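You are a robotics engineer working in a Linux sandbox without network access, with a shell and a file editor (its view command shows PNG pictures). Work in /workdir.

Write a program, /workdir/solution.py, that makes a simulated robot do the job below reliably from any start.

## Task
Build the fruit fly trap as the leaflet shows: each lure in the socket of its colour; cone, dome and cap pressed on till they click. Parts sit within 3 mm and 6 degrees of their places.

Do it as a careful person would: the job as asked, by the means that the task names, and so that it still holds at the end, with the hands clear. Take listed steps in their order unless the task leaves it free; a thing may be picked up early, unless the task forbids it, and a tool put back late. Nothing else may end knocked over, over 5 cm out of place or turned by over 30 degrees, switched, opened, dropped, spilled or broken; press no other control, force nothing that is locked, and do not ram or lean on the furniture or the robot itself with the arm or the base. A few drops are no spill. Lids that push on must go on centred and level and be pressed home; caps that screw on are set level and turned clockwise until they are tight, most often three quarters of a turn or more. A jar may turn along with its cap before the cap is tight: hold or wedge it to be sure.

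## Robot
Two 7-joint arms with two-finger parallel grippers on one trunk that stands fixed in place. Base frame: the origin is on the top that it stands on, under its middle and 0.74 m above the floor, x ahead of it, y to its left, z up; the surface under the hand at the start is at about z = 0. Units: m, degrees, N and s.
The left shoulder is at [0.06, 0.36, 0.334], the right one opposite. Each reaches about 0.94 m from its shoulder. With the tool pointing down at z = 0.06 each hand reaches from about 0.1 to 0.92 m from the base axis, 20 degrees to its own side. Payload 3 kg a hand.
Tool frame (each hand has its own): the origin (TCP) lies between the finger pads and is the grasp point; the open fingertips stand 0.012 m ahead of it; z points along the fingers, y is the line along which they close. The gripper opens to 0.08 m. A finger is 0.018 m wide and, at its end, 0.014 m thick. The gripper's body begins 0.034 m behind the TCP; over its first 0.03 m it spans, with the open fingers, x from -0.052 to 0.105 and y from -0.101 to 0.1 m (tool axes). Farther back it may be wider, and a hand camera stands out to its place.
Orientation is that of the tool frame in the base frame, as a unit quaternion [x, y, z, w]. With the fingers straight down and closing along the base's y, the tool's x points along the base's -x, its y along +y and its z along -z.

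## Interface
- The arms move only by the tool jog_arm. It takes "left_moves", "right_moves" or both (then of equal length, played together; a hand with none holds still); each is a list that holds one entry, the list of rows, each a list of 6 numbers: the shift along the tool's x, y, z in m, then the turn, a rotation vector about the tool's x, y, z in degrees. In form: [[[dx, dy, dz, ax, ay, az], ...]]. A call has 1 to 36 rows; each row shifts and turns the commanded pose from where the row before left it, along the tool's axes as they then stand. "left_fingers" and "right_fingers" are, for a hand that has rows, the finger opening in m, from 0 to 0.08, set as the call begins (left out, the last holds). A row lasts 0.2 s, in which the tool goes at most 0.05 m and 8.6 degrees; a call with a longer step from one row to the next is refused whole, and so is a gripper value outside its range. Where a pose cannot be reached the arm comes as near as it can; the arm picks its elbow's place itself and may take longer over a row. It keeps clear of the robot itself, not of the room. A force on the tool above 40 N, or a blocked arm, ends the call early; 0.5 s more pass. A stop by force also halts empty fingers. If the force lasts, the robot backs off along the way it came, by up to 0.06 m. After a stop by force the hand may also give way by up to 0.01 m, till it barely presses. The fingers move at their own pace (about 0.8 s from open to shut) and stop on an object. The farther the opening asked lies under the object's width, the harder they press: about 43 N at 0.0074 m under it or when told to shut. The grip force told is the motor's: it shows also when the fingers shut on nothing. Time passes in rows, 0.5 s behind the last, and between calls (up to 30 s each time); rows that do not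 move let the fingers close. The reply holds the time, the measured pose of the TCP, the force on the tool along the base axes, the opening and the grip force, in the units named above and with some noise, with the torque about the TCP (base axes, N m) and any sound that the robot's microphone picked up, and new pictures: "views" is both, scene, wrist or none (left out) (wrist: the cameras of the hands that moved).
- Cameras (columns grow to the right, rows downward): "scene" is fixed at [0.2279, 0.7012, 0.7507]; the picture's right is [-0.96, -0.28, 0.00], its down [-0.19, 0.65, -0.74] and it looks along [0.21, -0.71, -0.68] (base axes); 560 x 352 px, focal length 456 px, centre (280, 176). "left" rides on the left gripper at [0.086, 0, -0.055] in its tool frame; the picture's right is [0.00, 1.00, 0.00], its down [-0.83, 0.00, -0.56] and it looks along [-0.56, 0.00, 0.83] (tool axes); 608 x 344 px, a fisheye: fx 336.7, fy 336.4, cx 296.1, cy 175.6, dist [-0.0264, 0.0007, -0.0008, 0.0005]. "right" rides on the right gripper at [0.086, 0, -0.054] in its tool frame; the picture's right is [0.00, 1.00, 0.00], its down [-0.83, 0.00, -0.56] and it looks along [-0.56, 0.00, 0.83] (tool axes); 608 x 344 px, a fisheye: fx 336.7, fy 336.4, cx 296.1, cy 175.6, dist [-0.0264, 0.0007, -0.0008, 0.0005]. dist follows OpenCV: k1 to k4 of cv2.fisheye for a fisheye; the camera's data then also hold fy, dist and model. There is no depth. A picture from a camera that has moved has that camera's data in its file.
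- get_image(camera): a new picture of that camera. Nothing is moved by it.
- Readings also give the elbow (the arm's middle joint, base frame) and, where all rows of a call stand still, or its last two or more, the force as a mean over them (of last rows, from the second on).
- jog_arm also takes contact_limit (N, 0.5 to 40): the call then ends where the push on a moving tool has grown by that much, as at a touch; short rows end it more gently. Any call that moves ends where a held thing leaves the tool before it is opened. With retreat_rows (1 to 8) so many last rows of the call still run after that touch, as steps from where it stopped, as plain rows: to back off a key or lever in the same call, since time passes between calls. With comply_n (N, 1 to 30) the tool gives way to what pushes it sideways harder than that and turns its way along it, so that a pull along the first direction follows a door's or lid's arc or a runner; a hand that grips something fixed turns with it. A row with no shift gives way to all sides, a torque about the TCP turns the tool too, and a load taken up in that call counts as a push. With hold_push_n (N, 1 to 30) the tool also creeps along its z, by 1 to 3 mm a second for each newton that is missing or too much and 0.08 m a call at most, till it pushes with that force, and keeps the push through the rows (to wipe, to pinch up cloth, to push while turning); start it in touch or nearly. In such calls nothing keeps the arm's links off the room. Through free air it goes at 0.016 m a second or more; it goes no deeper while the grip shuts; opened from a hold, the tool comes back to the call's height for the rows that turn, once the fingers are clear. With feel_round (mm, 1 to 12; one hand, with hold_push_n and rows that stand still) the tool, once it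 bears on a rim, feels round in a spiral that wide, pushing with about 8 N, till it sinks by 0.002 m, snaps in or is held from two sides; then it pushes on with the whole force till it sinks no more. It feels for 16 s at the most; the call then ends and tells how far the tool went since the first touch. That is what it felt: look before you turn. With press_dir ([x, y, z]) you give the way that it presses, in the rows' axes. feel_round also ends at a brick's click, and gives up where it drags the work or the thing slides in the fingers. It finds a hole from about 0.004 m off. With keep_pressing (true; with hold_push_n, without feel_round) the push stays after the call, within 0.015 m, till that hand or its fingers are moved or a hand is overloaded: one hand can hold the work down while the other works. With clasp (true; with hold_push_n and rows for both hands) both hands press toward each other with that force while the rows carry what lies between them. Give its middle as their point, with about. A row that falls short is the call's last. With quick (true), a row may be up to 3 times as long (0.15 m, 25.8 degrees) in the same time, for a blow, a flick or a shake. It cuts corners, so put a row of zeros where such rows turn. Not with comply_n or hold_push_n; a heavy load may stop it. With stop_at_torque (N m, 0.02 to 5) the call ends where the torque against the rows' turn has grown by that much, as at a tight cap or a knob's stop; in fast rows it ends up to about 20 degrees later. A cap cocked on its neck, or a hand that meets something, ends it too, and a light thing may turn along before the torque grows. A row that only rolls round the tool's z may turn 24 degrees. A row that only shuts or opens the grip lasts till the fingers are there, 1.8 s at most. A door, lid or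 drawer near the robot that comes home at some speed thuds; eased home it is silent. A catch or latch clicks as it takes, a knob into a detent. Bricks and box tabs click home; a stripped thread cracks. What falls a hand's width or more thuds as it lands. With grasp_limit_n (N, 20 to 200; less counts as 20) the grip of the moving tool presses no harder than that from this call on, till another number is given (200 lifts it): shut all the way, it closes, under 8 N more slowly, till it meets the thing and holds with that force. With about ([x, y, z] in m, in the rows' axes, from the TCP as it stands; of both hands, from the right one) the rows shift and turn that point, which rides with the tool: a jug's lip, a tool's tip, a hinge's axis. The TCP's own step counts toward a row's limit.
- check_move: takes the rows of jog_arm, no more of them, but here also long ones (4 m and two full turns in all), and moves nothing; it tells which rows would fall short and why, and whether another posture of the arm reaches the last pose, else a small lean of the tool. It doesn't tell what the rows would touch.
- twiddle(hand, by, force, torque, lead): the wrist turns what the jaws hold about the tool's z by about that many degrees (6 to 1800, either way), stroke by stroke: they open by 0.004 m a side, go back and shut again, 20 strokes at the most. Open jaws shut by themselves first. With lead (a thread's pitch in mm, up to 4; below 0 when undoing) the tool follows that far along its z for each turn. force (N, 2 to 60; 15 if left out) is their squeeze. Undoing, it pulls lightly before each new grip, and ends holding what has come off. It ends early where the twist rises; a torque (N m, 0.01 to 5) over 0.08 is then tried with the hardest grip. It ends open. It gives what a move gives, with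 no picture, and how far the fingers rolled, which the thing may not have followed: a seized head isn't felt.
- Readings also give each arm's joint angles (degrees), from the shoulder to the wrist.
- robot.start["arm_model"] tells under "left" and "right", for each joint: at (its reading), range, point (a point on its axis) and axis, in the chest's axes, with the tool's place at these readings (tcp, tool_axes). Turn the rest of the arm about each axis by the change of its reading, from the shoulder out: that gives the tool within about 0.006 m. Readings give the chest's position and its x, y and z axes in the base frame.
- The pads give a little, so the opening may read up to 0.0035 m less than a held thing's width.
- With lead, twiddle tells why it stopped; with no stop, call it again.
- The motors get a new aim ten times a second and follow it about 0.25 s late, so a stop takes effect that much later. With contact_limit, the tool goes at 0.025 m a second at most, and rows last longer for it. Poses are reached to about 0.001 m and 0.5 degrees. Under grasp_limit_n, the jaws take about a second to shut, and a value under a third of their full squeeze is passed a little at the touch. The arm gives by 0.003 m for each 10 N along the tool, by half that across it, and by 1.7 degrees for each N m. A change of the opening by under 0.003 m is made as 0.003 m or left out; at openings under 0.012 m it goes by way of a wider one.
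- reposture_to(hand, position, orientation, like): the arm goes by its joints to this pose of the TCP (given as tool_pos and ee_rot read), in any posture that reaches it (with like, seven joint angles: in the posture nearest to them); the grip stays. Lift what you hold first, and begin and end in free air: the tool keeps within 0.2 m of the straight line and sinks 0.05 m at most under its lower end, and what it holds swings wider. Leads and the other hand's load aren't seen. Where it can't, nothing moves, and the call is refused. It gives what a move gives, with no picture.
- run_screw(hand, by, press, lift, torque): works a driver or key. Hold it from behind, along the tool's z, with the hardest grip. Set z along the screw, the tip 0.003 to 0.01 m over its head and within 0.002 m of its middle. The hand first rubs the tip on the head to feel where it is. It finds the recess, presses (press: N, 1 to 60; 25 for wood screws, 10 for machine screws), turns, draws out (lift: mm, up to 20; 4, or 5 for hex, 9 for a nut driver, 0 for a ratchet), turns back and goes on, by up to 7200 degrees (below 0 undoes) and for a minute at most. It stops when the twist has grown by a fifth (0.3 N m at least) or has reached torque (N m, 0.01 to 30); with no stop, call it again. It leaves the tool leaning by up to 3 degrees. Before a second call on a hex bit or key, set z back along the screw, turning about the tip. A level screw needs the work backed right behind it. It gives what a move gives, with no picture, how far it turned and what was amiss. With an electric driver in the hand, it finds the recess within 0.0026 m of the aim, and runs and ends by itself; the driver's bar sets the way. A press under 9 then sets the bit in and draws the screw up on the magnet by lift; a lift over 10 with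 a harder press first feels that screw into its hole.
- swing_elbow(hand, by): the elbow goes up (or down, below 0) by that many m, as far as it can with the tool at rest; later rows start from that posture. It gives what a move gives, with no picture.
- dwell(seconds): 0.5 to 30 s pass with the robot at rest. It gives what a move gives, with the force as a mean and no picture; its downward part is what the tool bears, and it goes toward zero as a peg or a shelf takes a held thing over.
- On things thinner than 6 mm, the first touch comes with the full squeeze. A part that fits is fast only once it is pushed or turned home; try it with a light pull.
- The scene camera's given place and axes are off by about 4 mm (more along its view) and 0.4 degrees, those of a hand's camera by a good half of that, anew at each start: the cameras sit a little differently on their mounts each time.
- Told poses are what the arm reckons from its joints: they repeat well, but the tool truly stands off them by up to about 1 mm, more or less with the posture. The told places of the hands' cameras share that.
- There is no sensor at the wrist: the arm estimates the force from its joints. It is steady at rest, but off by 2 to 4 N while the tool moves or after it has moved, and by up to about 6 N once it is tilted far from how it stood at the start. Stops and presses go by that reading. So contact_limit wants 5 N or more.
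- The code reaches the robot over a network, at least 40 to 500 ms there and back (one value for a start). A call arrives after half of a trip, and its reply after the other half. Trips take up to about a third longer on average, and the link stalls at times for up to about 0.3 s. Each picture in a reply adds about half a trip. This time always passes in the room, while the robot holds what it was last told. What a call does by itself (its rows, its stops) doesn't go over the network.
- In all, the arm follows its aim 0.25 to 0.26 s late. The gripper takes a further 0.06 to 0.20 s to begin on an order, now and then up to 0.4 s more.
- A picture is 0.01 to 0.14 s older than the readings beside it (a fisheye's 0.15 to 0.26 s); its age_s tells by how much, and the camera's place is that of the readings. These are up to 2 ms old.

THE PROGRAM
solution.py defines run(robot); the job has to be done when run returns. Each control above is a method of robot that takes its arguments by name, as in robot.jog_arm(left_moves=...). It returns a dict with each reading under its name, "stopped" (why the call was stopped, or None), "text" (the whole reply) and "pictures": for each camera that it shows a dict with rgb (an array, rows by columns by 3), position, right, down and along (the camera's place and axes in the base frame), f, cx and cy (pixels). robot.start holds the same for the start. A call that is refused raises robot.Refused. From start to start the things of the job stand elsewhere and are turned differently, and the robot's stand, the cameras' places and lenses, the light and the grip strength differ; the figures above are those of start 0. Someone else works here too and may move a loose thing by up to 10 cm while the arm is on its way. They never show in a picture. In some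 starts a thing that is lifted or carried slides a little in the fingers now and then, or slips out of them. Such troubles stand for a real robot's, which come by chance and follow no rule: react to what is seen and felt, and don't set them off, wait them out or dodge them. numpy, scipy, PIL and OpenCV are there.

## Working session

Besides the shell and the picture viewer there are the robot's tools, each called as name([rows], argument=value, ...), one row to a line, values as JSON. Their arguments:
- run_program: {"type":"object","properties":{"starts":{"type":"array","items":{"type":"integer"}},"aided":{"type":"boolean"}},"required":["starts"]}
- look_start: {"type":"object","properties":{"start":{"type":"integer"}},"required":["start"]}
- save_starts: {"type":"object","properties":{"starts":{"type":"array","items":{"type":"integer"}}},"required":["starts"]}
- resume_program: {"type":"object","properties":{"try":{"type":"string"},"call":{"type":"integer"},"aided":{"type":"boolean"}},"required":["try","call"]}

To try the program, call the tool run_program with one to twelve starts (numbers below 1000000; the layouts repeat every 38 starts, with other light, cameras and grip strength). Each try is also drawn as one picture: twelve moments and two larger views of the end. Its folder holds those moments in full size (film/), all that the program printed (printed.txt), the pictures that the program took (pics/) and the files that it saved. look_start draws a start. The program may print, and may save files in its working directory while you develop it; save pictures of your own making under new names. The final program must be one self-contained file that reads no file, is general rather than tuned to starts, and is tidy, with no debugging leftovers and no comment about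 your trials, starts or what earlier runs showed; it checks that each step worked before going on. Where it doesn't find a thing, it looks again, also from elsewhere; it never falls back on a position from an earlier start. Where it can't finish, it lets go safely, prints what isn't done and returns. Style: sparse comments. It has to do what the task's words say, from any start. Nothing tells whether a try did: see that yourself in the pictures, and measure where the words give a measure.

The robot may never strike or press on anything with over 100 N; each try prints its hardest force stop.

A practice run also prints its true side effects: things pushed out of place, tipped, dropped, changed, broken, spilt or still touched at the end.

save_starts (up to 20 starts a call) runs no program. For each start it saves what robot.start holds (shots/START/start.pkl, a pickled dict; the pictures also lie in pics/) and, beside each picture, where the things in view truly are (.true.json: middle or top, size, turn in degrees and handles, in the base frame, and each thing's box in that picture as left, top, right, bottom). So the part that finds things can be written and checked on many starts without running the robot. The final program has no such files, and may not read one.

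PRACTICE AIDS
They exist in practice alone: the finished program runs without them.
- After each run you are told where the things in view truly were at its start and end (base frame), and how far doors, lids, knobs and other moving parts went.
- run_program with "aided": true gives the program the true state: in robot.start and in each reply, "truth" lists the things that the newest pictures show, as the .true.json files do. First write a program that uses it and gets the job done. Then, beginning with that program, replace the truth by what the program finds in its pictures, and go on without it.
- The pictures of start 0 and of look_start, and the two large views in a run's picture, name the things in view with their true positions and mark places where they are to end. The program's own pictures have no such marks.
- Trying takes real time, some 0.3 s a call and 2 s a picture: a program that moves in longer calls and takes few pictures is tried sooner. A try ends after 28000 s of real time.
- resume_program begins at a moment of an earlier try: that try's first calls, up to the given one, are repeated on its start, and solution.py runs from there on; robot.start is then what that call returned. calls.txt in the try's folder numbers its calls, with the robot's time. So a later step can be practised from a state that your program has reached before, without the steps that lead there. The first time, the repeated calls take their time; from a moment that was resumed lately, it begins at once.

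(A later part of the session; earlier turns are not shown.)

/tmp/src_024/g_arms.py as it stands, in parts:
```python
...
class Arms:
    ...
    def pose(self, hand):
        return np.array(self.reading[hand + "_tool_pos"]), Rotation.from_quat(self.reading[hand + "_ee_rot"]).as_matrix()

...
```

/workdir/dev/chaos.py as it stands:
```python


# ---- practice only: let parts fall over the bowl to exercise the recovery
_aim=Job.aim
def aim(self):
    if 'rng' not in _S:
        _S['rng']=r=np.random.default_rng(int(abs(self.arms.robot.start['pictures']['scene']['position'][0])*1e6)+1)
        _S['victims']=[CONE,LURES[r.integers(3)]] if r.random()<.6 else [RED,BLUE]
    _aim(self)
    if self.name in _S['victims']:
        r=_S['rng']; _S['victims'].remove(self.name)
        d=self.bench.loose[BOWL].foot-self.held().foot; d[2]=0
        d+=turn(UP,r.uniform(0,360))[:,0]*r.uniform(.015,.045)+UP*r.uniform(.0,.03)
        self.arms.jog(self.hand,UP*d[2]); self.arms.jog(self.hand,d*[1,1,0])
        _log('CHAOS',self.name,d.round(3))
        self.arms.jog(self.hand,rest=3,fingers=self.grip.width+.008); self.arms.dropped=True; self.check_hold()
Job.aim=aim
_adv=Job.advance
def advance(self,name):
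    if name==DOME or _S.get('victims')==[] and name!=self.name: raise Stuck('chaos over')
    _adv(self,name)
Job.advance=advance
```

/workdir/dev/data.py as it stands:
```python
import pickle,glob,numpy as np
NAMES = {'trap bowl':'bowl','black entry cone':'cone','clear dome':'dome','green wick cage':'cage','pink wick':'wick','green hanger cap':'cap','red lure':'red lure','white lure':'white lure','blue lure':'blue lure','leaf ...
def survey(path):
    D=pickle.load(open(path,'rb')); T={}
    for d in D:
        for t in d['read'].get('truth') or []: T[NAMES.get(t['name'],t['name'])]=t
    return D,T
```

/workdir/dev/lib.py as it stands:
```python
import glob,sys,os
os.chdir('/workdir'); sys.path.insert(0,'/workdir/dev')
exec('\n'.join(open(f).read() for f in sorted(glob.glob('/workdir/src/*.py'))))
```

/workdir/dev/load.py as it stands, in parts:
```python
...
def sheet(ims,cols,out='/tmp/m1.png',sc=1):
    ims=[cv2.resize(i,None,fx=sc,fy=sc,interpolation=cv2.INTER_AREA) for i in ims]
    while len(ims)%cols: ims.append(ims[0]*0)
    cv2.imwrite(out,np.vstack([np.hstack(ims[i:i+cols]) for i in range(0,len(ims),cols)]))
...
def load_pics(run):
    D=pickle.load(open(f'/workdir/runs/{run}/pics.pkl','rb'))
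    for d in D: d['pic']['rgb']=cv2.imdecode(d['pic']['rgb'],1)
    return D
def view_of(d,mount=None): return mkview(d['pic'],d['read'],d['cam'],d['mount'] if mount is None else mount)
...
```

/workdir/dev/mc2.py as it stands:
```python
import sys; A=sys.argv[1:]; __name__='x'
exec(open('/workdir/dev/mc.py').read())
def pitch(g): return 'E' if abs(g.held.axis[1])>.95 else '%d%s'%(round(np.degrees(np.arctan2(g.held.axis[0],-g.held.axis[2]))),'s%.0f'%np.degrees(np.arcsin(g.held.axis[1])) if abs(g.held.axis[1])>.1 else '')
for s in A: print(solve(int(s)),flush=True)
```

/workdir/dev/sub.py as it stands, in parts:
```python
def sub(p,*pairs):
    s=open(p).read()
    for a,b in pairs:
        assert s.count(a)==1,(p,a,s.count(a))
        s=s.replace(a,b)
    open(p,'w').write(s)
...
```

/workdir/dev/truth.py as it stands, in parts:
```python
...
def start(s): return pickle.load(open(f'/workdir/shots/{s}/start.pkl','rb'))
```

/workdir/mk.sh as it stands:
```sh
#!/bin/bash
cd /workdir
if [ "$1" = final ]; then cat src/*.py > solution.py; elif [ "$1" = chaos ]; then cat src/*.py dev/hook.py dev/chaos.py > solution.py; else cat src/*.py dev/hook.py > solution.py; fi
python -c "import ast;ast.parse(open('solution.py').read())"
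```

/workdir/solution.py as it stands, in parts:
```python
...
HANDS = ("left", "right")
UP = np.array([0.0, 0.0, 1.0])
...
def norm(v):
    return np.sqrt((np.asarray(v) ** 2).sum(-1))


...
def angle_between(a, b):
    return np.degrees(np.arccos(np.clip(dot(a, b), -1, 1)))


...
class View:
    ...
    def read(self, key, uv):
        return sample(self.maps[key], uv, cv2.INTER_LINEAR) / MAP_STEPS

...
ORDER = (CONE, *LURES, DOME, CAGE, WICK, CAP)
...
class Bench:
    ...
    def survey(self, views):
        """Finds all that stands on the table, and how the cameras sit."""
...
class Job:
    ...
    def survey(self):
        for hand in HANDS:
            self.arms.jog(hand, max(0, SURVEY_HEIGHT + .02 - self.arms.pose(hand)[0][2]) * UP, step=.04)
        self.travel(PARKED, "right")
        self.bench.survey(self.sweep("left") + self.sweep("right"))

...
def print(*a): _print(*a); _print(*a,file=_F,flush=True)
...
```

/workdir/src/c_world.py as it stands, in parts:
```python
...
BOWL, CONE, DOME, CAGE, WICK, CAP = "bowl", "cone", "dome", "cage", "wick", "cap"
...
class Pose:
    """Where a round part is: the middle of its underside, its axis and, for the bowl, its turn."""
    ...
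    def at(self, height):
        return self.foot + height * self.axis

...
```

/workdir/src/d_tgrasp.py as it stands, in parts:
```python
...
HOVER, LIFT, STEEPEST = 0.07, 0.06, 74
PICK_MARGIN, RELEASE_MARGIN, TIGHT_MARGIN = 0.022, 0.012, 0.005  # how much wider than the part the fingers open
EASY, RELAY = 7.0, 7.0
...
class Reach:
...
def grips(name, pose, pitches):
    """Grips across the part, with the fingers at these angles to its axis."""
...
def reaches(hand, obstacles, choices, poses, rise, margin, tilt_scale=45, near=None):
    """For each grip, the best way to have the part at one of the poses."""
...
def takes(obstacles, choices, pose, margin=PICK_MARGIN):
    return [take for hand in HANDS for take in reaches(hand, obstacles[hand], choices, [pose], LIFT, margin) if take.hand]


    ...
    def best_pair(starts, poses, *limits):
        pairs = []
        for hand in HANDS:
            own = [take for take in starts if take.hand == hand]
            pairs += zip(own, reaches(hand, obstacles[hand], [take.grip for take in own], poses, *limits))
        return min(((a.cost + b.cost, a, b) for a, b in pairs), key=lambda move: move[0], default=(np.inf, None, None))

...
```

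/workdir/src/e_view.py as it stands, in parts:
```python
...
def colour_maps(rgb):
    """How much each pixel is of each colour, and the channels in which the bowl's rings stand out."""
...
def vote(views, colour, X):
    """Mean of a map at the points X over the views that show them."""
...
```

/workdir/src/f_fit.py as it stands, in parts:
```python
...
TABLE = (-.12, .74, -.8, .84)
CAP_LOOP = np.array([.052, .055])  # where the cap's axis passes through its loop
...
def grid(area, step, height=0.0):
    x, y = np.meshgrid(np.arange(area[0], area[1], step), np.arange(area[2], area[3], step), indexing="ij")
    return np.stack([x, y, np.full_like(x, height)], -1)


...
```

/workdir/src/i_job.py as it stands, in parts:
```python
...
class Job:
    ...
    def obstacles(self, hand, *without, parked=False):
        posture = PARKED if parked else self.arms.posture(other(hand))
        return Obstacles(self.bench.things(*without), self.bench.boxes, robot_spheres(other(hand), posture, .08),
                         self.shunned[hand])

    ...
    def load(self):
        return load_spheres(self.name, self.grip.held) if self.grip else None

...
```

```bash
cd /workdir && ./mk.sh final && (python -m pyflakes solution.py 2>&1 | head); python - <<'E'
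import ast,re,collections
src=open('/workdir/solution.py').read(); t=ast.parse(src)
words=collections.Counter(re.findall(r'[A-Za-z_]\w*',src))
names=set()
for n in ast.walk(t):
    if isinstance(n,(ast.FunctionDef,ast.ClassDef)): names.add(n.name)
    if isinstance(n,ast.Name) and isinstance(n.ctx,ast.Store): names.add(n.id)
    if isinstance(n,ast.alias): names.add(n.asname or n.name)
    if isinstance(n,ast.arg): names.add(n.arg)
    if isinstance(n,ast.Attribute) and isinstance(n.ctx,ast.Store): names.add(n.attr)
print('once:',[n for n in names if words[n]==1])
for f in ast.walk(t):
    if isinstance(f,ast.FunctionDef):
        loads={n.id for n in ast.walk(f) if isinstance(n,ast.Name) and isinstance(n.ctx,ast.Load)}
        st={n.id for n in ast.walk(f) if isinstance(n,ast.Name) and isinstance(n.ctx,ast.Store)}|{a.arg for a in f.args.args}
        u=st-loads-{'_','self'}
        if u: print(f.name,u)
L=src.split('\n'); print(len(L),'long',[(i+1,len(l)) for i,l in enumerate(L) if len(l)>120])
print('blank runs',[m.start() for m in re.finditer(r'\n{4,}',src)])
E
grep -n "#" solution.py | grep -v "# -----" | cut -c1-170
```

```text
python3.13: No module named pyflakes
once: ['run']
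1709 long [(187, 121), (592, 122), (593, 123), (614, 122), (644, 121), (651, 126), (760, 122), (775, 124), (941, 122), (1076, 128), (1181, 121), (1352, 133)]
blank runs [21200]
52:# The chain is the right arm's; the left arm is its mirror image.
64:# Spheres (x, y, z, radius) that fill each link, in the link's frame.
173:TRAP = "trap"  # the bowl with the dome on
174:RIM = "rim"  # what shows of the bowl through the held dome
183:# Each part's outline (radius, height), from the rim of its underside to the rim of its top.
196:# The leans of its axis, in degrees, at which a part can rest on the table.
200:# Each part as stacked rings (inner radius, outer radius, bottom, top).
214:# How high each part's foot is in the finished trap, where it can first touch, and where it clears the rest.
226:    propped: bool = False  # it rests on something other than the table
295:# The robot's own feet and the camera post between them.
303:OVER_TABLE = np.array([0, 0, .04, .04, .03, .018, .008])  # how far each link keeps from the table
322:        self.shunned = shunned  # tool poses that have not worked
350:        height[:, len(HAND_BODY):] += .012  # fingertips and load work right down to the table
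474:# Where on its axis a part is held: as a rule, and when it stands on its head.
477:# Other places by which a part may be drawn out of a tight spot.
480:# The leans at which a part may be let go on the table, with what each costs.
482:SET_DOWN[DOME] += [(12, 5), (24, 10)]  # squat parts right themselves
489:PICK_MARGIN, RELEASE_MARGIN, TIGHT_MARGIN = 0.022, 0.012, 0.005  # how much wider than the part the fingers open
495:    held: Pose  # in the tool's frame
497:    doubt: float = 0.0  # what a makeshift grip costs; the part may swing in it as the fingers shut
519:    behind: np.ndarray = None  # the posture drawn back along the fingers
520:    above: np.ndarray = None  # the posture straight above
644:        seeing = [take for take in starts if take.grip.held.axis[0] > -.45]  # tipped further, the camera misses the seat
685:# Red and blue (as shares, less the green share) and log brightness against the table: mean, spread.
698:IN_SHADOW = {"black": "dark", "red": "reddish"}  # wider colours, for following a contour
731:    grey = np.clip(1.5 - 5 * (red - blue) / (red + blue + 6), 0, 1)  # wood keeps its hue in shadow
837:# The twists (shift, turn), each one spread long, by which a fit may move a part.
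916:    # Points, colour, a ring's width, and what a point counts when found, not found and hidden.
936:    score: float  # share of the visible contour that the pictures bear out
1004:CAP_LOOP = np.array([.052, .055])  # where the cap's axis passes through its loop
1156:GIVE = 0.0003  # m that the arm yields for each N along the tool
1236:# Until the table has been seen, all that may stand on it.
1347:# Tool poses (x, y, yaw, pitch) from which the right hand sees its half of the table.
1351:LET_GO = {**dict.fromkeys(ORDER, 0.0), CAGE: .0075, WICK: .0105}  # how far above its seat the fingers leave a part
1352:CAUGHT = {**dict.fromkeys(ORDER, .009), CONE: .006, DOME: .0055, CAP: .012, CAGE: .02, WICK: .02}  # stopped higher, it is on an edge
1355:TOUCH = 7  # N
1356:LURE_HEAD = 0.0152  # a narrower grip is on a lure's shaft
1370:        self.hand = None  # the hand at work; the other one is parked
1371:        self.name, self.grip = None, None  # what it holds, and how
1375:    # Moving about
1421:    # Looking
1480:            self.shunned[way.hand].append(way.tool())  # the next approach is from another side
1497:    # Handling
1588:    # Fitting a part
```

```bash
cd /workdir && for n in 187 592 593 614 644 651 760 775 941 1076 1181 1352; do sed -n ${n}p solution.py; done; tail -c 200 src/d_plan.py | cat -A | tail -6; head -c 100 src/d_tgrasp.py | cat -A | head -4
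```

```text
    DOME: [(65.1, 0), (64.9, 48), (59, 59), (54.4, 67), (38, 78.5), (23.5, 85), (23.5, 100), (19.5, 100.3), (19.5, 108)],
    cost = np.where(lowest > (0 if len(poses) == 1 else -.005), (angle_between(R[..., 2], -UP) / tilt_scale) ** 2, np.inf)
    failures = sum((norm(p - bad_p) < .03) & (norm((R - bad_R).reshape(-1, 9)) < .6) for bad_p, bad_R in obstacles.shunned)
    return [take for hand in HANDS for take in reaches(hand, obstacles[hand], choices, [pose], LIFT, margin) if take.hand]
        seeing = [take for take in starts if take.grip.held.axis[0] > -.45]  # tipped further, the camera misses the seat
        onward = best_pair(takes(obstacles, grips(name, upright, [0, -12, 12]), upright), [seat], rise, RELEASE_MARGIN, 14)[0]
    return cv2.remap(image, places, None, order, borderMode=cv2.BORDER_REPLICATE).reshape(uv.shape[:-1] + image.shape[2:])
        self.maps = {key: (np.clip(image, -15, 15) * MAP_STEPS).astype(np.int16) for key, image in colour_maps(rgb).items()}
    return Pose(pivot + twist[:3] + R @ (pose.foot - pivot), R @ pose.axis, pose.yaw + np.degrees(twist[5]), pose.propped)
                at_loop, at_mouth = vote(near, "green", fit.pose.at(np.array([CAP_LOOP, height - CAP_LOOP])[..., None])).mean(1)
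        return np.array(self.reading[hand + "_tool_pos"]), Rotation.from_quat(self.reading[hand + "_ee_rot"]).as_matrix()
CAUGHT = {**dict.fromkeys(ORDER, .009), CONE: .006, DOME: .0055, CAP: .012, CAGE: .02, WICK: .02}  # stopped higher, it is on an edge
                checked.add(edge)$
            else:$
                return list(N[path[1:]])$
    return None$
$
$
$
$
# ---------------------------------------------------------------- choosing grasps$
$
```

```bash
cd /workdir && python - <<'E'
exec(open('dev/sub.py').read())
sub('src/c_world.py',("(38, 78.5), (23.5, 85), (23.5, 100), (19.5, 100.3), (19.5, 108)],","(38, 78.5), (23.5, 85), (23.5, 100),\n           (19.5, 100.3), (19.5, 108)],"))
s=open('src/d_tgrasp.py').read().lstrip('\n'); open('src/d_tgrasp.py','w').write(s)
sub('src/d_tgrasp.py',
("""    cost = np.where(lowest > (0 if len(poses) == 1 else -.005), (angle_between(R[..., 2], -UP) / tilt_scale) ** 2, np.inf)
    failures = sum((norm(p - bad_p) < .03) & (norm((R - bad_R).reshape(-1, 9)) < .6) for bad_p, bad_R in obstacles.shunned)
""","""    tilt = angle_between(R[..., 2], -UP)
    cost = np.where(lowest > (0 if len(poses) == 1 else -.005), (tilt / tilt_scale) ** 2, np.inf)
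    failures = sum((norm(p - bad_p) < .03) & (norm((R - bad_R).reshape(-1, 9)) < .6)
                   for bad_p, bad_R in obstacles.shunned)
"""),
("""    return [take for hand in HANDS for take in reaches(hand, obstacles[hand], choices, [pose], LIFT, margin) if take.hand]
""","""    return [take for hand in HANDS for take in reaches(hand, obstacles[hand], choices, [pose], LIFT, margin)
            if take.hand]
"""),
("""  # tipped further, the camera misses the seat""","""  # else the camera misses the seat"""),
("""        onward = best_pair(takes(obstacles, grips(name, upright, [0, -12, 12]), upright), [seat], rise, RELEASE_MARGIN, 14)[0]
        onward += RELAY + 3 * norm(spot - pose.foot)
""","""        again = takes(obstacles, grips(name, upright, [0, -12, 12]), upright)
        onward = best_pair(again, [seat], rise, RELEASE_MARGIN, 14)[0] + RELAY + 3 * norm(spot - pose.foot)
"""))
sub('src/e_view.py',
("""    return cv2.remap(image, places, None, order, borderMode=cv2.BORDER_REPLICATE).reshape(uv.shape[:-1] + image.shape[2:])
""","""    values = cv2.remap(image, places, None, order, borderMode=cv2.BORDER_REPLICATE)
    return values.reshape(uv.shape[:-1] + image.shape[2:])
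"""),
("""astype(np.int16) for key, image in colour_maps(rgb).items()}""","""astype(np.int16)
                     for key, image in colour_maps(rgb).items()}"""))
sub('src/f_fit.py',
("""    return Pose(pivot + twist[:3] + R @ (pose.foot - pivot), R @ pose.axis, pose.yaw + np.degrees(twist[5]), pose.propped)
""","""    foot = pivot + twist[:3] + R @ (pose.foot - pivot)
    return Pose(foot, R @ pose.axis, pose.yaw + np.degrees(twist[5]), pose.propped)
"""),
("""                at_loop, at_mouth = vote(near, "green", fit.pose.at(np.array([CAP_LOOP, height - CAP_LOOP])[..., None])).mean(1)
""","""                ends = fit.pose.at(np.array([CAP_LOOP, height - CAP_LOOP])[..., None])
                at_loop, at_mouth = vote(near, "green", ends).mean(1)
"""))
sub('src/g_arms.py',
("""        return np.array(self.reading[hand + "_tool_pos"]), Rotation.from_quat(self.reading[hand + "_ee_rot"]).as_matrix()
""","""        R = Rotation.from_quat(self.reading[hand + "_ee_rot"]).as_matrix()
        return np.array(self.reading[hand + "_tool_pos"]), R
"""))
sub('src/i_job.py',
("""CAUGHT = {**dict.fromkeys(ORDER, .009), CONE: .006, DOME: .0055, CAP: .012, CAGE: .02, WICK: .02}  # stopped higher, it is on an edge
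""","""# A part that stops higher than this above its seat is caught on an edge.
CAUGHT = {**dict.fromkeys(ORDER, .009), CONE: .006, DOME: .0055, CAP: .012, CAGE: .02, WICK: .02}
"""))
E
./mk.sh final && awk 'length>120' solution.py | wc -l && grep -c "" solution.py && grep -n "open(\|pickle\|truth\|print(" solution.py; cd dev && python mc2.py 1266 1003 1120
```

```text
0
1716
1691:                    print(f"Trying again: {setback}.")
1715:        print(f"Not fitted: {', '.join(missing)}, because {reason}.")
1266 L27 cap lean 131 at [0.44 0.35] gap 43: r-108:49>89 r60:15>12 l0:0 OK 8s
1003 L7 cap lean 131 at [ 0.06 -0.15] gap 79: [shift l-90:3>89] r-48:19>12 l0:1 OK 7s
1120 L24 red lure lean 89 at [0.33 0.21] gap 31: [shift rE:0>89] r72:14>0 r0:3 OK 5s
```

run_program(starts=[69,70,71,72,73,74,75,76,78,79])

```text
start 69: the program ran to its end; ended at 464 s after 199 calls; force stops 9, the hardest at 154 N; side effects: none; picture: runs/029_start69/film.png
truly, at the start (base frame, m): trap bowl middle [0.356, -0.096, 0.024], turned -98.0 degrees; red lure middle [0.253, 0.12, 0.032], turned 45.0 degrees; white lure middle [0.341, 0.164, 0.032], turned -113.0 degrees; blue lure middle [0.086, 0.057, 0.032], turned 154.0 degrees; green wick cage middle [0.483, -0.407, 0.027], turned -115.0 degrees; pink wick middle [0.121, -0.076, 0.03], turned -87.0 degrees; black entry cone middle [0.344, 0.349, 0.015], turned 6.0 degrees; clear dome middle [0.009, -0.189, 0.054], turned -19.0 degrees; green hanger cap middle [0.22, 0.004, 0.028], turned 43.0 degrees; leaflet middle [0.569, 0.052, 0.133], turned -88.0 degrees
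truly, at the end (base frame, m): trap bowl middle [0.356, -0.097, 0.024], turned -98.0 degrees; red lure middle [0.395, -0.102, 0.036], turned 12.0 degrees; white lure middle [0.341, -0.059, 0.036], turned -131.0 degrees; blue lure middle [0.331, -0.128, 0.036], turned 167.0 degrees; green wick cage middle [0.483, -0.407, 0.027], turned -115.0 degrees; pink wick middle [0.121, -0.076, 0.03], turned -87.0 degrees; black entry cone middle [0.356, -0.097, 0.049], turned 17.0 degrees; clear dome middle [0.008, -0.188, 0.054], turned -18.0 degrees; green hanger cap middle [0.22, 0.004, 0.028], turned 43.0 degrees
Trying again: the right arm found no way.
Trying again: the left arm found no way.
Trying again: the left arm found no way.
Trying again: the hand did not get down to the cone.
Trying again: the left arm found no way.
Trying again: the left arm found no way.
Trying again: the left arm found no way.
Trying again: the left arm found no way.
Trying again: the left arm found no way.
Trying again: the left arm found no way.
Trying again: the left arm found no way.
Trying again: the left arm found no way.
Trying again: the left arm found no way.
Trying again: the left arm found no way.
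Trying again: the left arm found no way.
Trying again: the left arm found no way.
Trying again: the left arm found no way.
Trying again: the left arm found no way.
Trying again: the left arm found no way.
Trying again: the left arm found no way.
Trying again: the left arm found no way.
Trying again: the left arm found no way.
Trying again: the left arm found no way.
Trying again: the left arm found no way.
Trying again: the left arm found no way.
Trying again: the left arm found no way.
Trying again: the left arm found no way.
Trying again: the left arm found no way.
Trying again: the left arm found no way.
Trying again: the left arm found no way.
Trying again: the left arm found no way.
Trying again: the left arm found no way.
Trying again: the left arm found no way.
Trying again: the left arm found no way.
Not fitted: dome, cage, wick, cap, because the dome could not be fitted.

start 70: the program ran to its end; ended at 439 s after 249 calls; force stops 0; side effects: none; picture: runs/029_start70/film.png
truly, at the start (base frame, m): trap bowl middle [0.214, 0.042, 0.024], turned 12.0 degrees; red lure middle [0.322, 0.171, 0.032], turned -14.0 degrees; white lure middle [0.499, 0.171, 0.032], turned -100.0 degrees; blue lure middle [0.227, 0.191, 0.032], turned 151.0 degrees; green wick cage middle [0.49, -0.059, 0.027], turned -48.0 degrees; pink wick middle [0.469, -0.227, 0.03], turned -45.0 degrees; black entry cone middle [0.412, 0.304, 0.015], turned -153.0 degrees; clear dome middle [0.206, -0.194, 0.054], turned -135.0 degrees; green hanger cap middle [0.487, -0.31, 0.028], turned -42.0 degrees; leaflet middle [0.655, 0.197, 0.133], turned -88.0 degrees
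truly, at the end (base frame, m): trap bowl middle [0.213, 0.042, 0.024], turned 12.0 degrees; red lure middle [0.205, 0.081, 0.036], turned -128.0 degrees; white lure middle [0.183, 0.015, 0.036], turned -162.0 degrees; blue lure middle [0.251, 0.029, 0.036], turned 124.0 degrees; green wick cage middle [0.213, 0.042, 0.133], turned 15.0 degrees; black entry cone middle [0.213, 0.042, 0.049], turned -161.0 degrees; clear dome middle [0.213, 0.042, 0.094], turned -135.0 degrees; green hanger cap middle [0.213, 0.042, 0.168], turned -33.0 degrees
Trying again: the white lure left the fingers.

start 71: the program ran to its end; ended at 601 s after 329 calls; force stops 0; side effects: none; picture: runs/029_start71/film.png
truly, at the start (base frame, m): trap bowl middle [0.217, -0.039, 0.024], turned 2.0 degrees; red lure middle [0.324, -0.067, 0.032], turned -8.0 degrees; white lure middle [0.295, 0.089, 0.032], turned 9.0 degrees; blue lure middle [0.301, 0.144, 0.032], turned -35.0 degrees; green wick cage middle [0.054, -0.1, 0.027], turned -84.0 degrees; pink wick middle [0.13, -0.183, 0.03], turned 150.0 degrees; black entry cone middle [0.414, 0.155, 0.015], turned -39.0 degrees; clear dome middle [0.322, -0.207, 0.054], turned -177.0 degrees; green hanger cap middle [0.152, 0.08, 0.028], turned -163.0 degrees; leaflet middle [0.563, -0.025, 0.133], turned -90.0 degrees
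truly, at the end (base frame, m): trap bowl middle [0.217, -0.045, 0.024], turned 1.0 degrees; red lure middle [0.215, -0.005, 0.036], turned -68.0 degrees; white lure middle [0.182, -0.066, 0.036], turned -132.0 degrees; blue lure middle [0.252, -0.064, 0.036], turned -126.0 degrees; green wick cage middle [0.216, -0.046, 0.133], turned -73.0 degrees; pink wick middle [0.217, -0.045, 0.14], turned 149.0 degrees; black entry cone middle [0.217, -0.045, 0.049], turned -47.0 degrees; clear dome middle [0.217, -0.045, 0.094], turned -122.0 degrees; green hanger cap middle [0.217, -0.045, 0.168], turned 132.0 degrees
Trying again: the white lure left the fingers.

start 72: the program ran to its end; ended at 594 s after 298 calls; force stops 0; side effects: none; picture: runs/029_start72/film.png
truly, at the start (base frame, m): trap bowl middle [0.376, 0.118, 0.024], turned -28.0 degrees; red lure middle [0.159, 0.449, 0.008], turned 152.0 degrees; white lure middle [0.305, 0.332, 0.032], turned -70.0 degrees; blue lure middle [0.184, 0.09, 0.032], turned -122.0 degrees; green wick cage middle [0.197, -0.284, 0.027], turned -65.0 degrees; pink wick middle [0.353, -0.115, 0.03], turned -174.0 degrees; black entry cone middle [0.293, 0.461, 0.015], turned -131.0 degrees; clear dome middle [0.51, -0.268, 0.054], turned -47.0 degrees; green hanger cap middle [0.208, 0.019, 0.028], turned -30.0 degrees; leaflet middle [0.607, 0.197, 0.133], turned -95.0 degrees
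truly, at the end (base frame, m): trap bowl middle [0.378, 0.119, 0.024], turned -27.0 degrees; red lure middle [0.396, 0.155, 0.036], turned -34.0 degrees; white lure middle [0.337, 0.118, 0.036], turned -118.0 degrees; blue lure middle [0.399, 0.086, 0.036], turned 12.0 degrees; green wick cage middle [0.378, 0.12, 0.133], turned 19.0 degrees; pink wick middle [0.378, 0.119, 0.14], turned -152.0 degrees; black entry cone middle [0.378, 0.119, 0.049], turned 103.0 degrees; clear dome middle [0.378, 0.119, 0.094], turned -11.0 degrees; green hanger cap middle [0.378, 0.119, 0.168], turned -53.0 degrees
Trying again: the cone left the fingers.
Trying again: the dome left the fingers.

start 73: the program ran to its end; ended at 433 s after 258 calls; force stops 0; side effects: none; picture: runs/029_start73/film.png
truly, at the start (base frame, m): trap bowl middle [0.161, 0.073, 0.024], turned -84.0 degrees; red lure middle [0.219, 0.2, 0.032], turned -163.0 degrees; white lure middle [0.249, 0.268, 0.032], turned -49.0 degrees; blue lure middle [0.352, 0.294, 0.032], turned 100.0 degrees; green wick cage middle [0.539, -0.006, 0.027], turned -62.0 degrees; pink wick middle [0.385, -0.292, 0.03], turned 115.0 degrees; black entry cone middle [0.409, -0.021, 0.015], turned 144.0 degrees; clear dome middle [0.199, -0.132, 0.054], turned -50.0 degrees; green hanger cap middle [0.472, 0.091, 0.028], turned 78.0 degrees; leaflet middle [0.519, 0.382, 0.133], turned -77.0 degrees
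truly, at the end (base frame, m): trap bowl middle [0.152, 0.07, 0.024], turned -87.0 degrees; red lure middle [0.193, 0.073, 0.036], turned -112.0 degrees; white lure middle [0.131, 0.104, 0.036], turned -39.0 degrees; blue lure middle [0.135, 0.034, 0.036], turned 112.0 degrees; green wick cage middle [0.152, 0.071, 0.133], turned 29.0 degrees; pink wick middle [0.151, 0.07, 0.14], turned 39.0 degrees; black entry cone middle [0.152, 0.07, 0.049], turned -164.0 degrees; clear dome middle [0.152, 0.07, 0.094], turned -78.0 degrees; green hanger cap middle [0.152, 0.07, 0.168], turned 48.0 degrees

start 74: the program ran to its end; ended at 462 s after 296 calls; force stops 0; side effects: none; picture: runs/029_start74/film.png
truly, at the start (base frame, m): trap bowl middle [0.312, 0.235, 0.024], turned 112.0 degrees; red lure middle [0.44, 0.225, 0.032], turned 87.0 degrees; white lure middle [0.3, 0.464, 0.032], turned 114.0 degrees; blue lure middle [0.491, 0.067, 0.032], turned 110.0 degrees; green wick cage middle [0.103, -0.227, 0.027], turned 21.0 degrees; pink wick middle [0.376, 0.064, 0.03], turned 152.0 degrees; black entry cone middle [0.393, 0.0, 0.015], turned 149.0 degrees; clear dome middle [0.391, -0.166, 0.054], turned -61.0 degrees; green hanger cap middle [0.126, 0.117, 0.028], turned 21.0 degrees; leaflet middle [0.591, 0.339, 0.133], turned -93.0 degrees
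truly, at the end (base frame, m): trap bowl middle [0.311, 0.242, 0.024], turned 110.0 degrees; red lure middle [0.274, 0.228, 0.036], turned 56.0 degrees; white lure middle [0.342, 0.216, 0.036], turned 70.0 degrees; blue lure middle [0.318, 0.282, 0.036], turned 96.0 degrees; green wick cage middle [0.311, 0.242, 0.133], turned -83.0 degrees; pink wick middle [0.312, 0.242, 0.14], turned -168.0 degrees; black entry cone middle [0.311, 0.242, 0.049], turned 150.0 degrees; clear dome middle [0.311, 0.242, 0.094], turned -23.0 degrees; green hanger cap middle [0.311, 0.242, 0.168], turned -3.0 degrees

start 75: the program ran to its end; ended at 437 s after 244 calls; force stops 0; side effects: none; picture: runs/029_start75/film.png
truly, at the start (base frame, m): trap bowl middle [0.226, -0.054, 0.024], turned 31.0 degrees; red lure middle [0.496, 0.172, 0.032], turned 10.0 degrees; white lure middle [0.219, 0.226, 0.032], turned 159.0 degrees; blue lure middle [0.272, 0.105, 0.032], turned -58.0 degrees; green wick cage middle [0.228, -0.282, 0.027], turned 37.0 degrees; pink wick middle [0.342, -0.289, 0.03], turned -36.0 degrees; black entry cone middle [0.461, 0.032, 0.015], turned 61.0 degrees; clear dome middle [0.58, -0.274, 0.054], turned 55.0 degrees; green hanger cap middle [0.414, -0.166, 0.028], turned 146.0 degrees; leaflet middle [0.655, 0.067, 0.133], turned -92.0 degrees
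truly, at the end (base frame, m): trap bowl middle [0.226, -0.052, 0.024], turned 30.0 degrees; red lure middle [0.206, -0.018, 0.036], turned 161.0 degrees; white lure middle [0.206, -0.087, 0.036], turned -96.0 degrees; blue lure middle [0.266, -0.052, 0.036], turned -117.0 degrees; green wick cage middle [0.226, -0.052, 0.133], turned 49.0 degrees; black entry cone middle [0.226, -0.052, 0.049], turned 100.0 degrees; clear dome middle [0.226, -0.052, 0.094], turned 90.0 degrees; green hanger cap middle [0.226, -0.052, 0.168], turned -148.0 degrees

start 76: the program ran to its end; ended at 560 s after 297 calls; force stops 0; side effects: none; picture: runs/029_start76/film.png
truly, at the start (base frame, m): trap bowl middle [0.255, 0.109, 0.024], turned 33.0 degrees; red lure middle [0.134, 0.248, 0.032], turned -21.0 degrees; white lure middle [0.39, 0.163, 0.032], turned 127.0 degrees; blue lure middle [0.46, 0.259, 0.032], turned -71.0 degrees; green wick cage middle [0.173, -0.271, 0.027], turned -40.0 degrees; pink wick middle [0.292, -0.267, 0.03], turned -176.0 degrees; black entry cone middle [0.45, 0.074, 0.015], turned 170.0 degrees; clear dome middle [0.265, -0.1, 0.054], turned -121.0 degrees; green hanger cap middle [0.429, -0.105, 0.028], turned -72.0 degrees; leaflet middle [0.659, 0.142, 0.133], turned -94.0 degrees
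truly, at the end (base frame, m): trap bowl middle [0.254, 0.107, 0.024], turned 33.0 degrees; red lure middle [0.233, 0.14, 0.036], turned 115.0 degrees; white lure middle [0.236, 0.071, 0.036], turned 135.0 degrees; blue lure middle [0.295, 0.108, 0.036], turned -129.0 degrees; green wick cage middle [0.255, 0.106, 0.133], turned -129.0 degrees; black entry cone middle [0.254, 0.107, 0.049], turned -130.0 degrees; clear dome middle [0.254, 0.107, 0.094], turned -81.0 degrees; green hanger cap middle [0.254, 0.107, 0.168], turned -29.0 degrees
Trying again: the cone left the fingers.
Trying again: the hand did not get down to the red lure.

start 78: the program ran to its end; ended at 459 s after 276 calls; force stops 0; side effects: none; picture: runs/029_start78/film.png
truly, at the start (base frame, m): trap bowl middle [0.214, -0.043, 0.024], turned 113.0 degrees; red lure middle [0.337, 0.042, 0.032], turned 110.0 degrees; white lure middle [0.439, 0.106, 0.032], turned -122.0 degrees; blue lure middle [0.49, 0.145, 0.032], turned 131.0 degrees; green wick cage middle [0.374, -0.083, 0.027], turned -2.0 degrees; pink wick middle [0.424, -0.09, 0.03], turned 37.0 degrees; black entry cone middle [0.204, 0.145, 0.015], turned 95.0 degrees; clear dome middle [0.488, -0.283, 0.054], turned -71.0 degrees; green hanger cap middle [0.316, 0.153, 0.028], turned -79.0 degrees; leaflet middle [0.653, 0.072, 0.133], turned -84.0 degrees
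truly, at the end (base frame, m): trap bowl middle [0.215, -0.043, 0.024], turned 113.0 degrees; red lure middle [0.178, -0.059, 0.036], turned 86.0 degrees; white lure middle [0.246, -0.067, 0.036], turned 94.0 degrees; blue lure middle [0.22, -0.004, 0.036], turned 132.0 degrees; green wick cage middle [0.215, -0.044, 0.133], turned 125.0 degrees; pink wick middle [0.216, -0.044, 0.14], turned -21.0 degrees; black entry cone middle [0.215, -0.043, 0.049], turned 2.0 degrees; clear dome middle [0.215, -0.043, 0.094], turned -2.0 degrees; green hanger cap middle [0.215, -0.043, 0.168], turned -87.0 degrees
Trying again: the cage left the fingers.

start 79: the program ran to its end; ended at 470 s after 261 calls; force stops 0; side effects: none; picture: runs/029_start79/film.png
truly, at the start (base frame, m): trap bowl middle [0.153, 0.135, 0.024], turned 85.0 degrees; red lure middle [0.462, 0.106, 0.032], turned -55.0 degrees; white lure middle [0.4, 0.259, 0.032], turned 147.0 degrees; blue lure middle [0.339, 0.368, 0.032], turned 8.0 degrees; green wick cage middle [0.276, -0.201, 0.027], turned 178.0 degrees; pink wick middle [0.274, -0.251, 0.03], turned 47.0 degrees; black entry cone middle [0.314, 0.286, 0.015], turned -176.0 degrees; clear dome middle [0.311, -0.038, 0.054], turned 162.0 degrees; green hanger cap middle [0.341, 0.105, 0.028], turned 7.0 degrees; leaflet middle [0.641, 0.338, 0.133], turned -80.0 degrees
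truly, at the end (base frame, m): trap bowl middle [0.155, 0.139, 0.024], turned 85.0 degrees; red lure middle [0.116, 0.143, 0.036], turned -69.0 degrees; white lure middle [0.172, 0.103, 0.036], turned 11.0 degrees; blue lure middle [0.178, 0.171, 0.036], turned 13.0 degrees; green wick cage middle [0.155, 0.139, 0.133], turned 132.0 degrees; pink wick middle [0.155, 0.14, 0.14], turned 7.0 degrees; black entry cone middle [0.155, 0.139, 0.049], turned -147.0 degrees; clear dome middle [0.155, 0.139, 0.094], turned 124.0 degrees; green hanger cap middle [0.155, 0.139, 0.168], turned -83.0 degrees
Trying again: the white lure left the fingers.
Trying again: the dome left the fingers.
```

View /workdir/runs/029_start69/film.png

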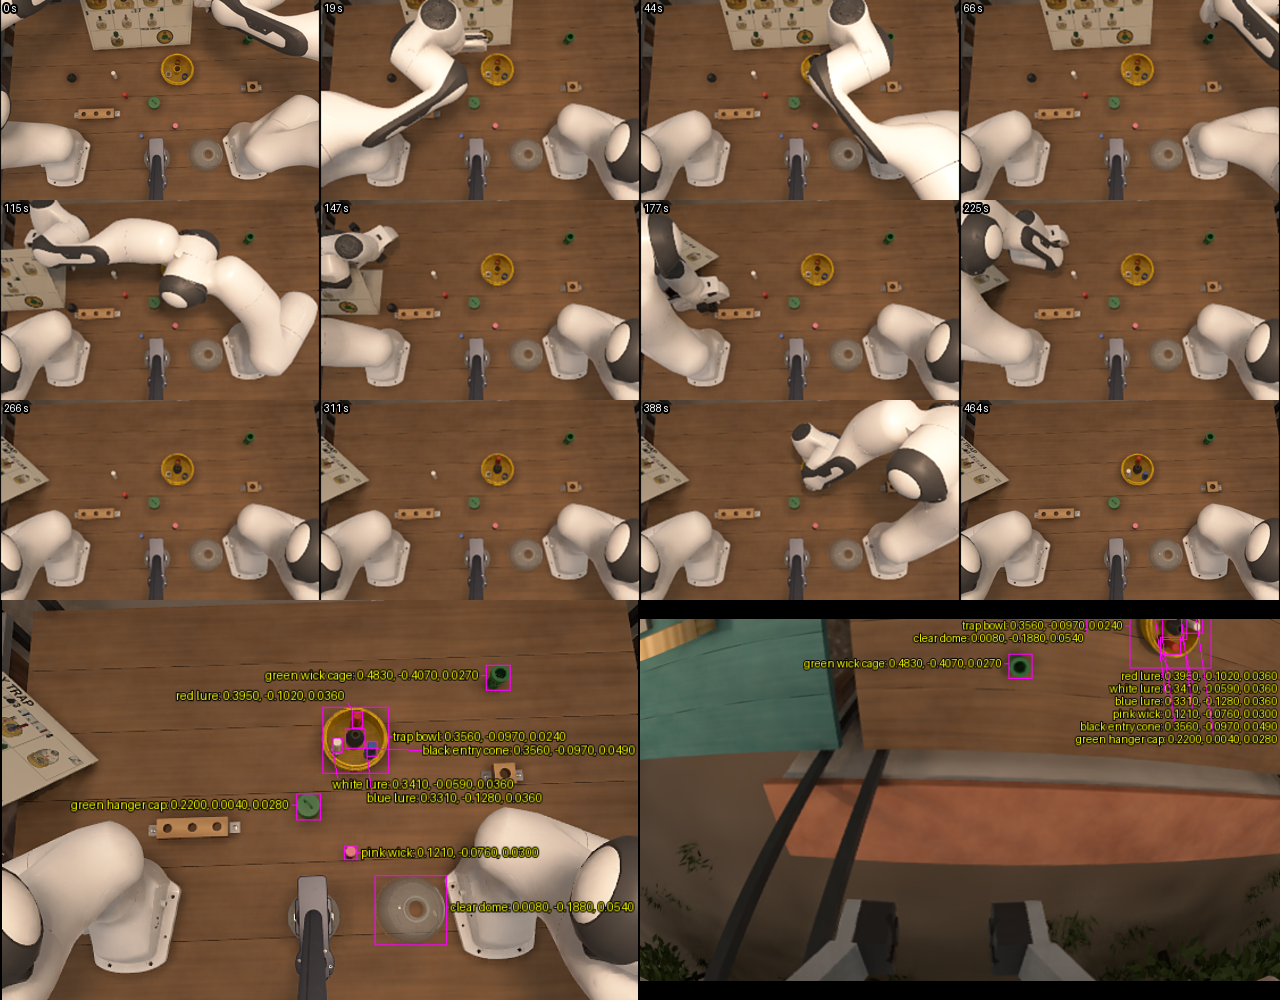

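```bash
cd /workdir && ls runs/029_start69 runs/029_start69/pics | head -60; cat runs/029_start69/calls.txt | awk '{printf "%s %s %s; ", $1,$2,substr($4,1,3)}'
```

```text
runs/029_start69:
calls.txt
film
film.png
pics
printed.txt
solution.py

runs/029_start69/pics:
000_left.json
000_left.png
000_right.json
000_right.png
000_scene.json
000_scene.png
006_left.json
006_left.png
009_left.json
009_left.png
011_left.json
011_left.png
014_left.json
014_left.png
017_left.json
017_left.png
019_left.json
019_left.png
022_left.json
022_left.png
026_right.json
026_right.png
029_right.json
029_right.png
032_right.json
032_right.png
034_right.json
034_right.png
037_right.json
037_right.png
039_right.json
039_right.png
042_right.json
042_right.png
056_right.json
056_right.png
060_right.json
060_right.png
084_left.json
084_left.png
094_left.json
094_left.png
099_left.json
099_left.png
103_left.json
103_left.png
109_left.json
109_left.png
112_left.json
112_left.png
118_left.json
1 0.9 jog; 2 2.1 jog; 3 5.1 rep; 4 8.1 rep; 5 9.4 jog; 6 12.2 rep; 7 13.4 jog; 8 15.5 rep; 9 16.8 jog; 10 19.2 rep; 11 20.4 jog; 12 25.9 rep; 13 27.1 jog; 14 29.7 rep; 15 31.1 jog; 16 33.4 rep; 17 34.7 jog; 18 39.2 rep; 19 43.0 rep; 20 44.2 jog; 21 47.0 rep; 22 48.3 jog; 23 50.5 rep; 24 51.7 jog; 25 54.0 rep; 26 55.2 jog; 27 60.6 rep; 28 61.9 jog; 29 64.6 rep; 30 65.8 jog; 31 68.0 rep; 32 69.3 jog; 33 101.9 rep; 34 103.4 rep; 35 105.1 rep; 36 106.5 rep; 37 108.0 rep; 38 109.4 rep; 39 111.9 rep; 40 113.1 rep; 41 114.6 rep; 42 115.9 rep; 43 117.3 jog; 44 120.3 rep; 45 124.8 rep; 46 126.0 jog; 47 132.0 rep; 48 135.2 rep; 49 138.1 rep; 50 139.8 rep; 51 141.6 rep; 52 143.8 rep; 53 145.3 rep; 54 147.4 rep; 55 149.7 rep; 56 154.4 rep; 57 156.2 rep; 58 158.4 rep; 59 160.9 rep; 60 162.3 rep; 61 163.9 rep; 62 168.4 rep;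 63 170.0 rep; 64 171.6 rep; 65 173.1 jog; 66 173.7 che; 67 175.0 jog; 68 177.4 jog; 69 178.5 jog; 70 179.8 jog; 71 184.7 rep; 72 188.7 rep; 73 189.9 jog; 74 190.6 che; 75 191.9 jog; 76 194.3 jog; 77 196.6 jog; 78 197.8 jog; 79 199.8 jog; 80 202.5 rep; 81 203.8 jog; 82 205.3 jog; 83 208.4 jog; 84 210.1 jog; 85 211.9 jog; 86 213.3 jog; 87 215.0 rep; 88 219.8 rep; 89 221.1 jog; 90 221.7 che; 91 222.9 jog; 92 225.4 jog; 93 227.7 jog; 94 228.9 jog; 95 230.9 jog; 96 232.8 rep; 97 234.2 rep; 98 235.4 jog; 99 236.1 che; 100 237.2 jog; 101 239.7 jog; 102 241.1 jog; 103 242.7 jog; 104 245.3 jog; 105 246.7 jog; 106 248.2 jog; 107 249.6 jog; 108 251.1 jog; 109 252.6 jog; 110 254.6 jog; 111 256.5 jog; 112 257.8 jog; 113 262.5 rep; 114 266.3 rep; 115 269.8 rep; 116 271.4 rep; 117 273.1 jog; 118 273.7 che; 119 275.0 jog; 120 277.5 jog; 121 279.7 jog; 122 281.0 jog; 123 283.0 jog; 124 284.6 rep; 125 286.4 rep; 126 287.7 jog; 127 288.3 che; 128 289.4 jog; 129 292.9 jog; 130 294.3 jog; 131 295.8 jog; 132 299.7 jog; 133 300.9 jog; 134 302.8 jog; 135 304.9 jog; 136 306.1 jog; 137 311.5 rep; 138 314.0 rep; 139 315.7 jog; 140 316.4 che; 141 317.6 jog; 142 320.1 jog; 143 322.4 jog; 144 323.6 jog; 145 325.7 jog; 146 327.6 rep; 147 328.9 jog; 148 329.7 che; 149 330.7 jog; 150 334.2 jog; 151 335.7 jog; 152 337.2 jog; 153 341.1 jog; 154 342.5 jog; 155 344.2 jog; 156 346.1 jog; 157 347.3 jog; 158 352.3 rep; 159 354.6 rep; 160 357.7 rep; 161 359.4 rep; 162 360.8 jog; 163 361.4 che; 164 363.4 jog; 165 366.1 jog; 166 368.4 jog; 167 369.6 jog; 168 371.5 jog; 169 372.8 rep; 170 374.9 rep; 171 376.3 jog; 172 376.9 che; 173 378.0 jog; 174 381.4 jog; 175 382.9 jog; 176 384.4 jog; 177 388.3 jog; 178 389.6 jog; 179 391.2 jog; 180 393.0 jog; 181 394.3 jog; 182 396.3 rep; 183 399.2 rep; 184 402.6 rep; 185 405.5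 rep; 186 407.1 rep; 187 408.7 jog; 188 409.3 che; 189 410.7 jog; 190 413.1 jog; 191 415.4 jog; 192 416.7 jog; 193 418.6 jog; 194 452.2 jog; 195 454.1 jog; 196 456.0 jog; 197 458.4 rep; 198 461.1 rep; 199 463.9 rep; 
```

```bash
cd /workdir && cp solution.py dev/bak/final_029.py && cat > dev/only_survey.py <<'E'


def _only(robot):
    job = Job(robot)
    job.survey()
    print("leaflet", [b[0].round(3) for b in job.bench.leaflet[:1]])
_run = _only
E
cat src/*.py dev/hook.py dev/only_survey.py > solution.py
```

```text
(no output)
```

run_program(starts=[69])

```text
start 69: the program ran to its end; ended at 70 s after 32 calls; force stops 0; side effects: none; picture: runs/030_start69/film.png
truly, at the start (base frame, m): trap bowl middle [0.356, -0.096, 0.024], turned -98.0 degrees; red lure middle [0.253, 0.12, 0.032], turned 45.0 degrees; white lure middle [0.341, 0.164, 0.032], turned -113.0 degrees; blue lure middle [0.086, 0.057, 0.032], turned 154.0 degrees; green wick cage middle [0.483, -0.407, 0.027], turned -115.0 degrees; pink wick middle [0.121, -0.076, 0.03], turned -87.0 degrees; black entry cone middle [0.344, 0.349, 0.015], turned 6.0 degrees; clear dome middle [0.009, -0.189, 0.054], turned -19.0 degrees; green hanger cap middle [0.22, 0.004, 0.028], turned 43.0 degrees; leaflet middle [0.569, 0.052, 0.133], turned -88.0 degrees
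truly, at the end (base frame, m): trap bowl middle [0.356, -0.096, 0.024], turned -98.0 degrees; red lure middle [0.253, 0.12, 0.032], turned 45.0 degrees; white lure middle [0.341, 0.164, 0.032], turned -113.0 degrees; blue lure middle [0.086, 0.057, 0.032], turned 154.0 degrees; green wick cage middle [0.483, -0.407, 0.027], turned -115.0 degrees; pink wick middle [0.121, -0.076, 0.03], turned -87.0 degrees; black entry cone middle [0.344, 0.349, 0.015], turned 6.0 degrees; clear dome middle [0.009, -0.189, 0.054], turned -19.0 degrees; green hanger cap middle [0.22, 0.004, 0.028], turned 43.0 degrees
leaflet [array([ 0.787, -0.462,  0.125])]
```

```bash
cd /workdir/dev && cat > t41.py <<'E'
import sys; A=sys.argv[1:]
exec(open('/workdir/dev/load.py').read())
ims=[]
for run in A:
    D=load_pics(run); V=[view_of(d,np.zeros(6)) for d in D if d['tag']=='survey']
    points=grid(TABLE,.005,.004)
    pale,wood=vote(V,'pale',points),vote(V,'wood',points)
    for m in (pale,wood): ims.append(cv2.resize(cv2.cvtColor((np.clip(m[::-1,::-1],0,1)*255).astype(np.uint8),cv2.COLOR_GRAY2BGR),None,fx=2,fy=2))
sheet(ims,2,'/tmp/m1.png',1)
D=load_pics(A[0]); sheet([d['pic']['rgb'][::-1,::-1,::-1].copy() for d in D if d['tag']=='survey'],4,'/tmp/m2.png',.55)
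E
python t41.py 030_start69 022_start31
```

```text
(no output)
```

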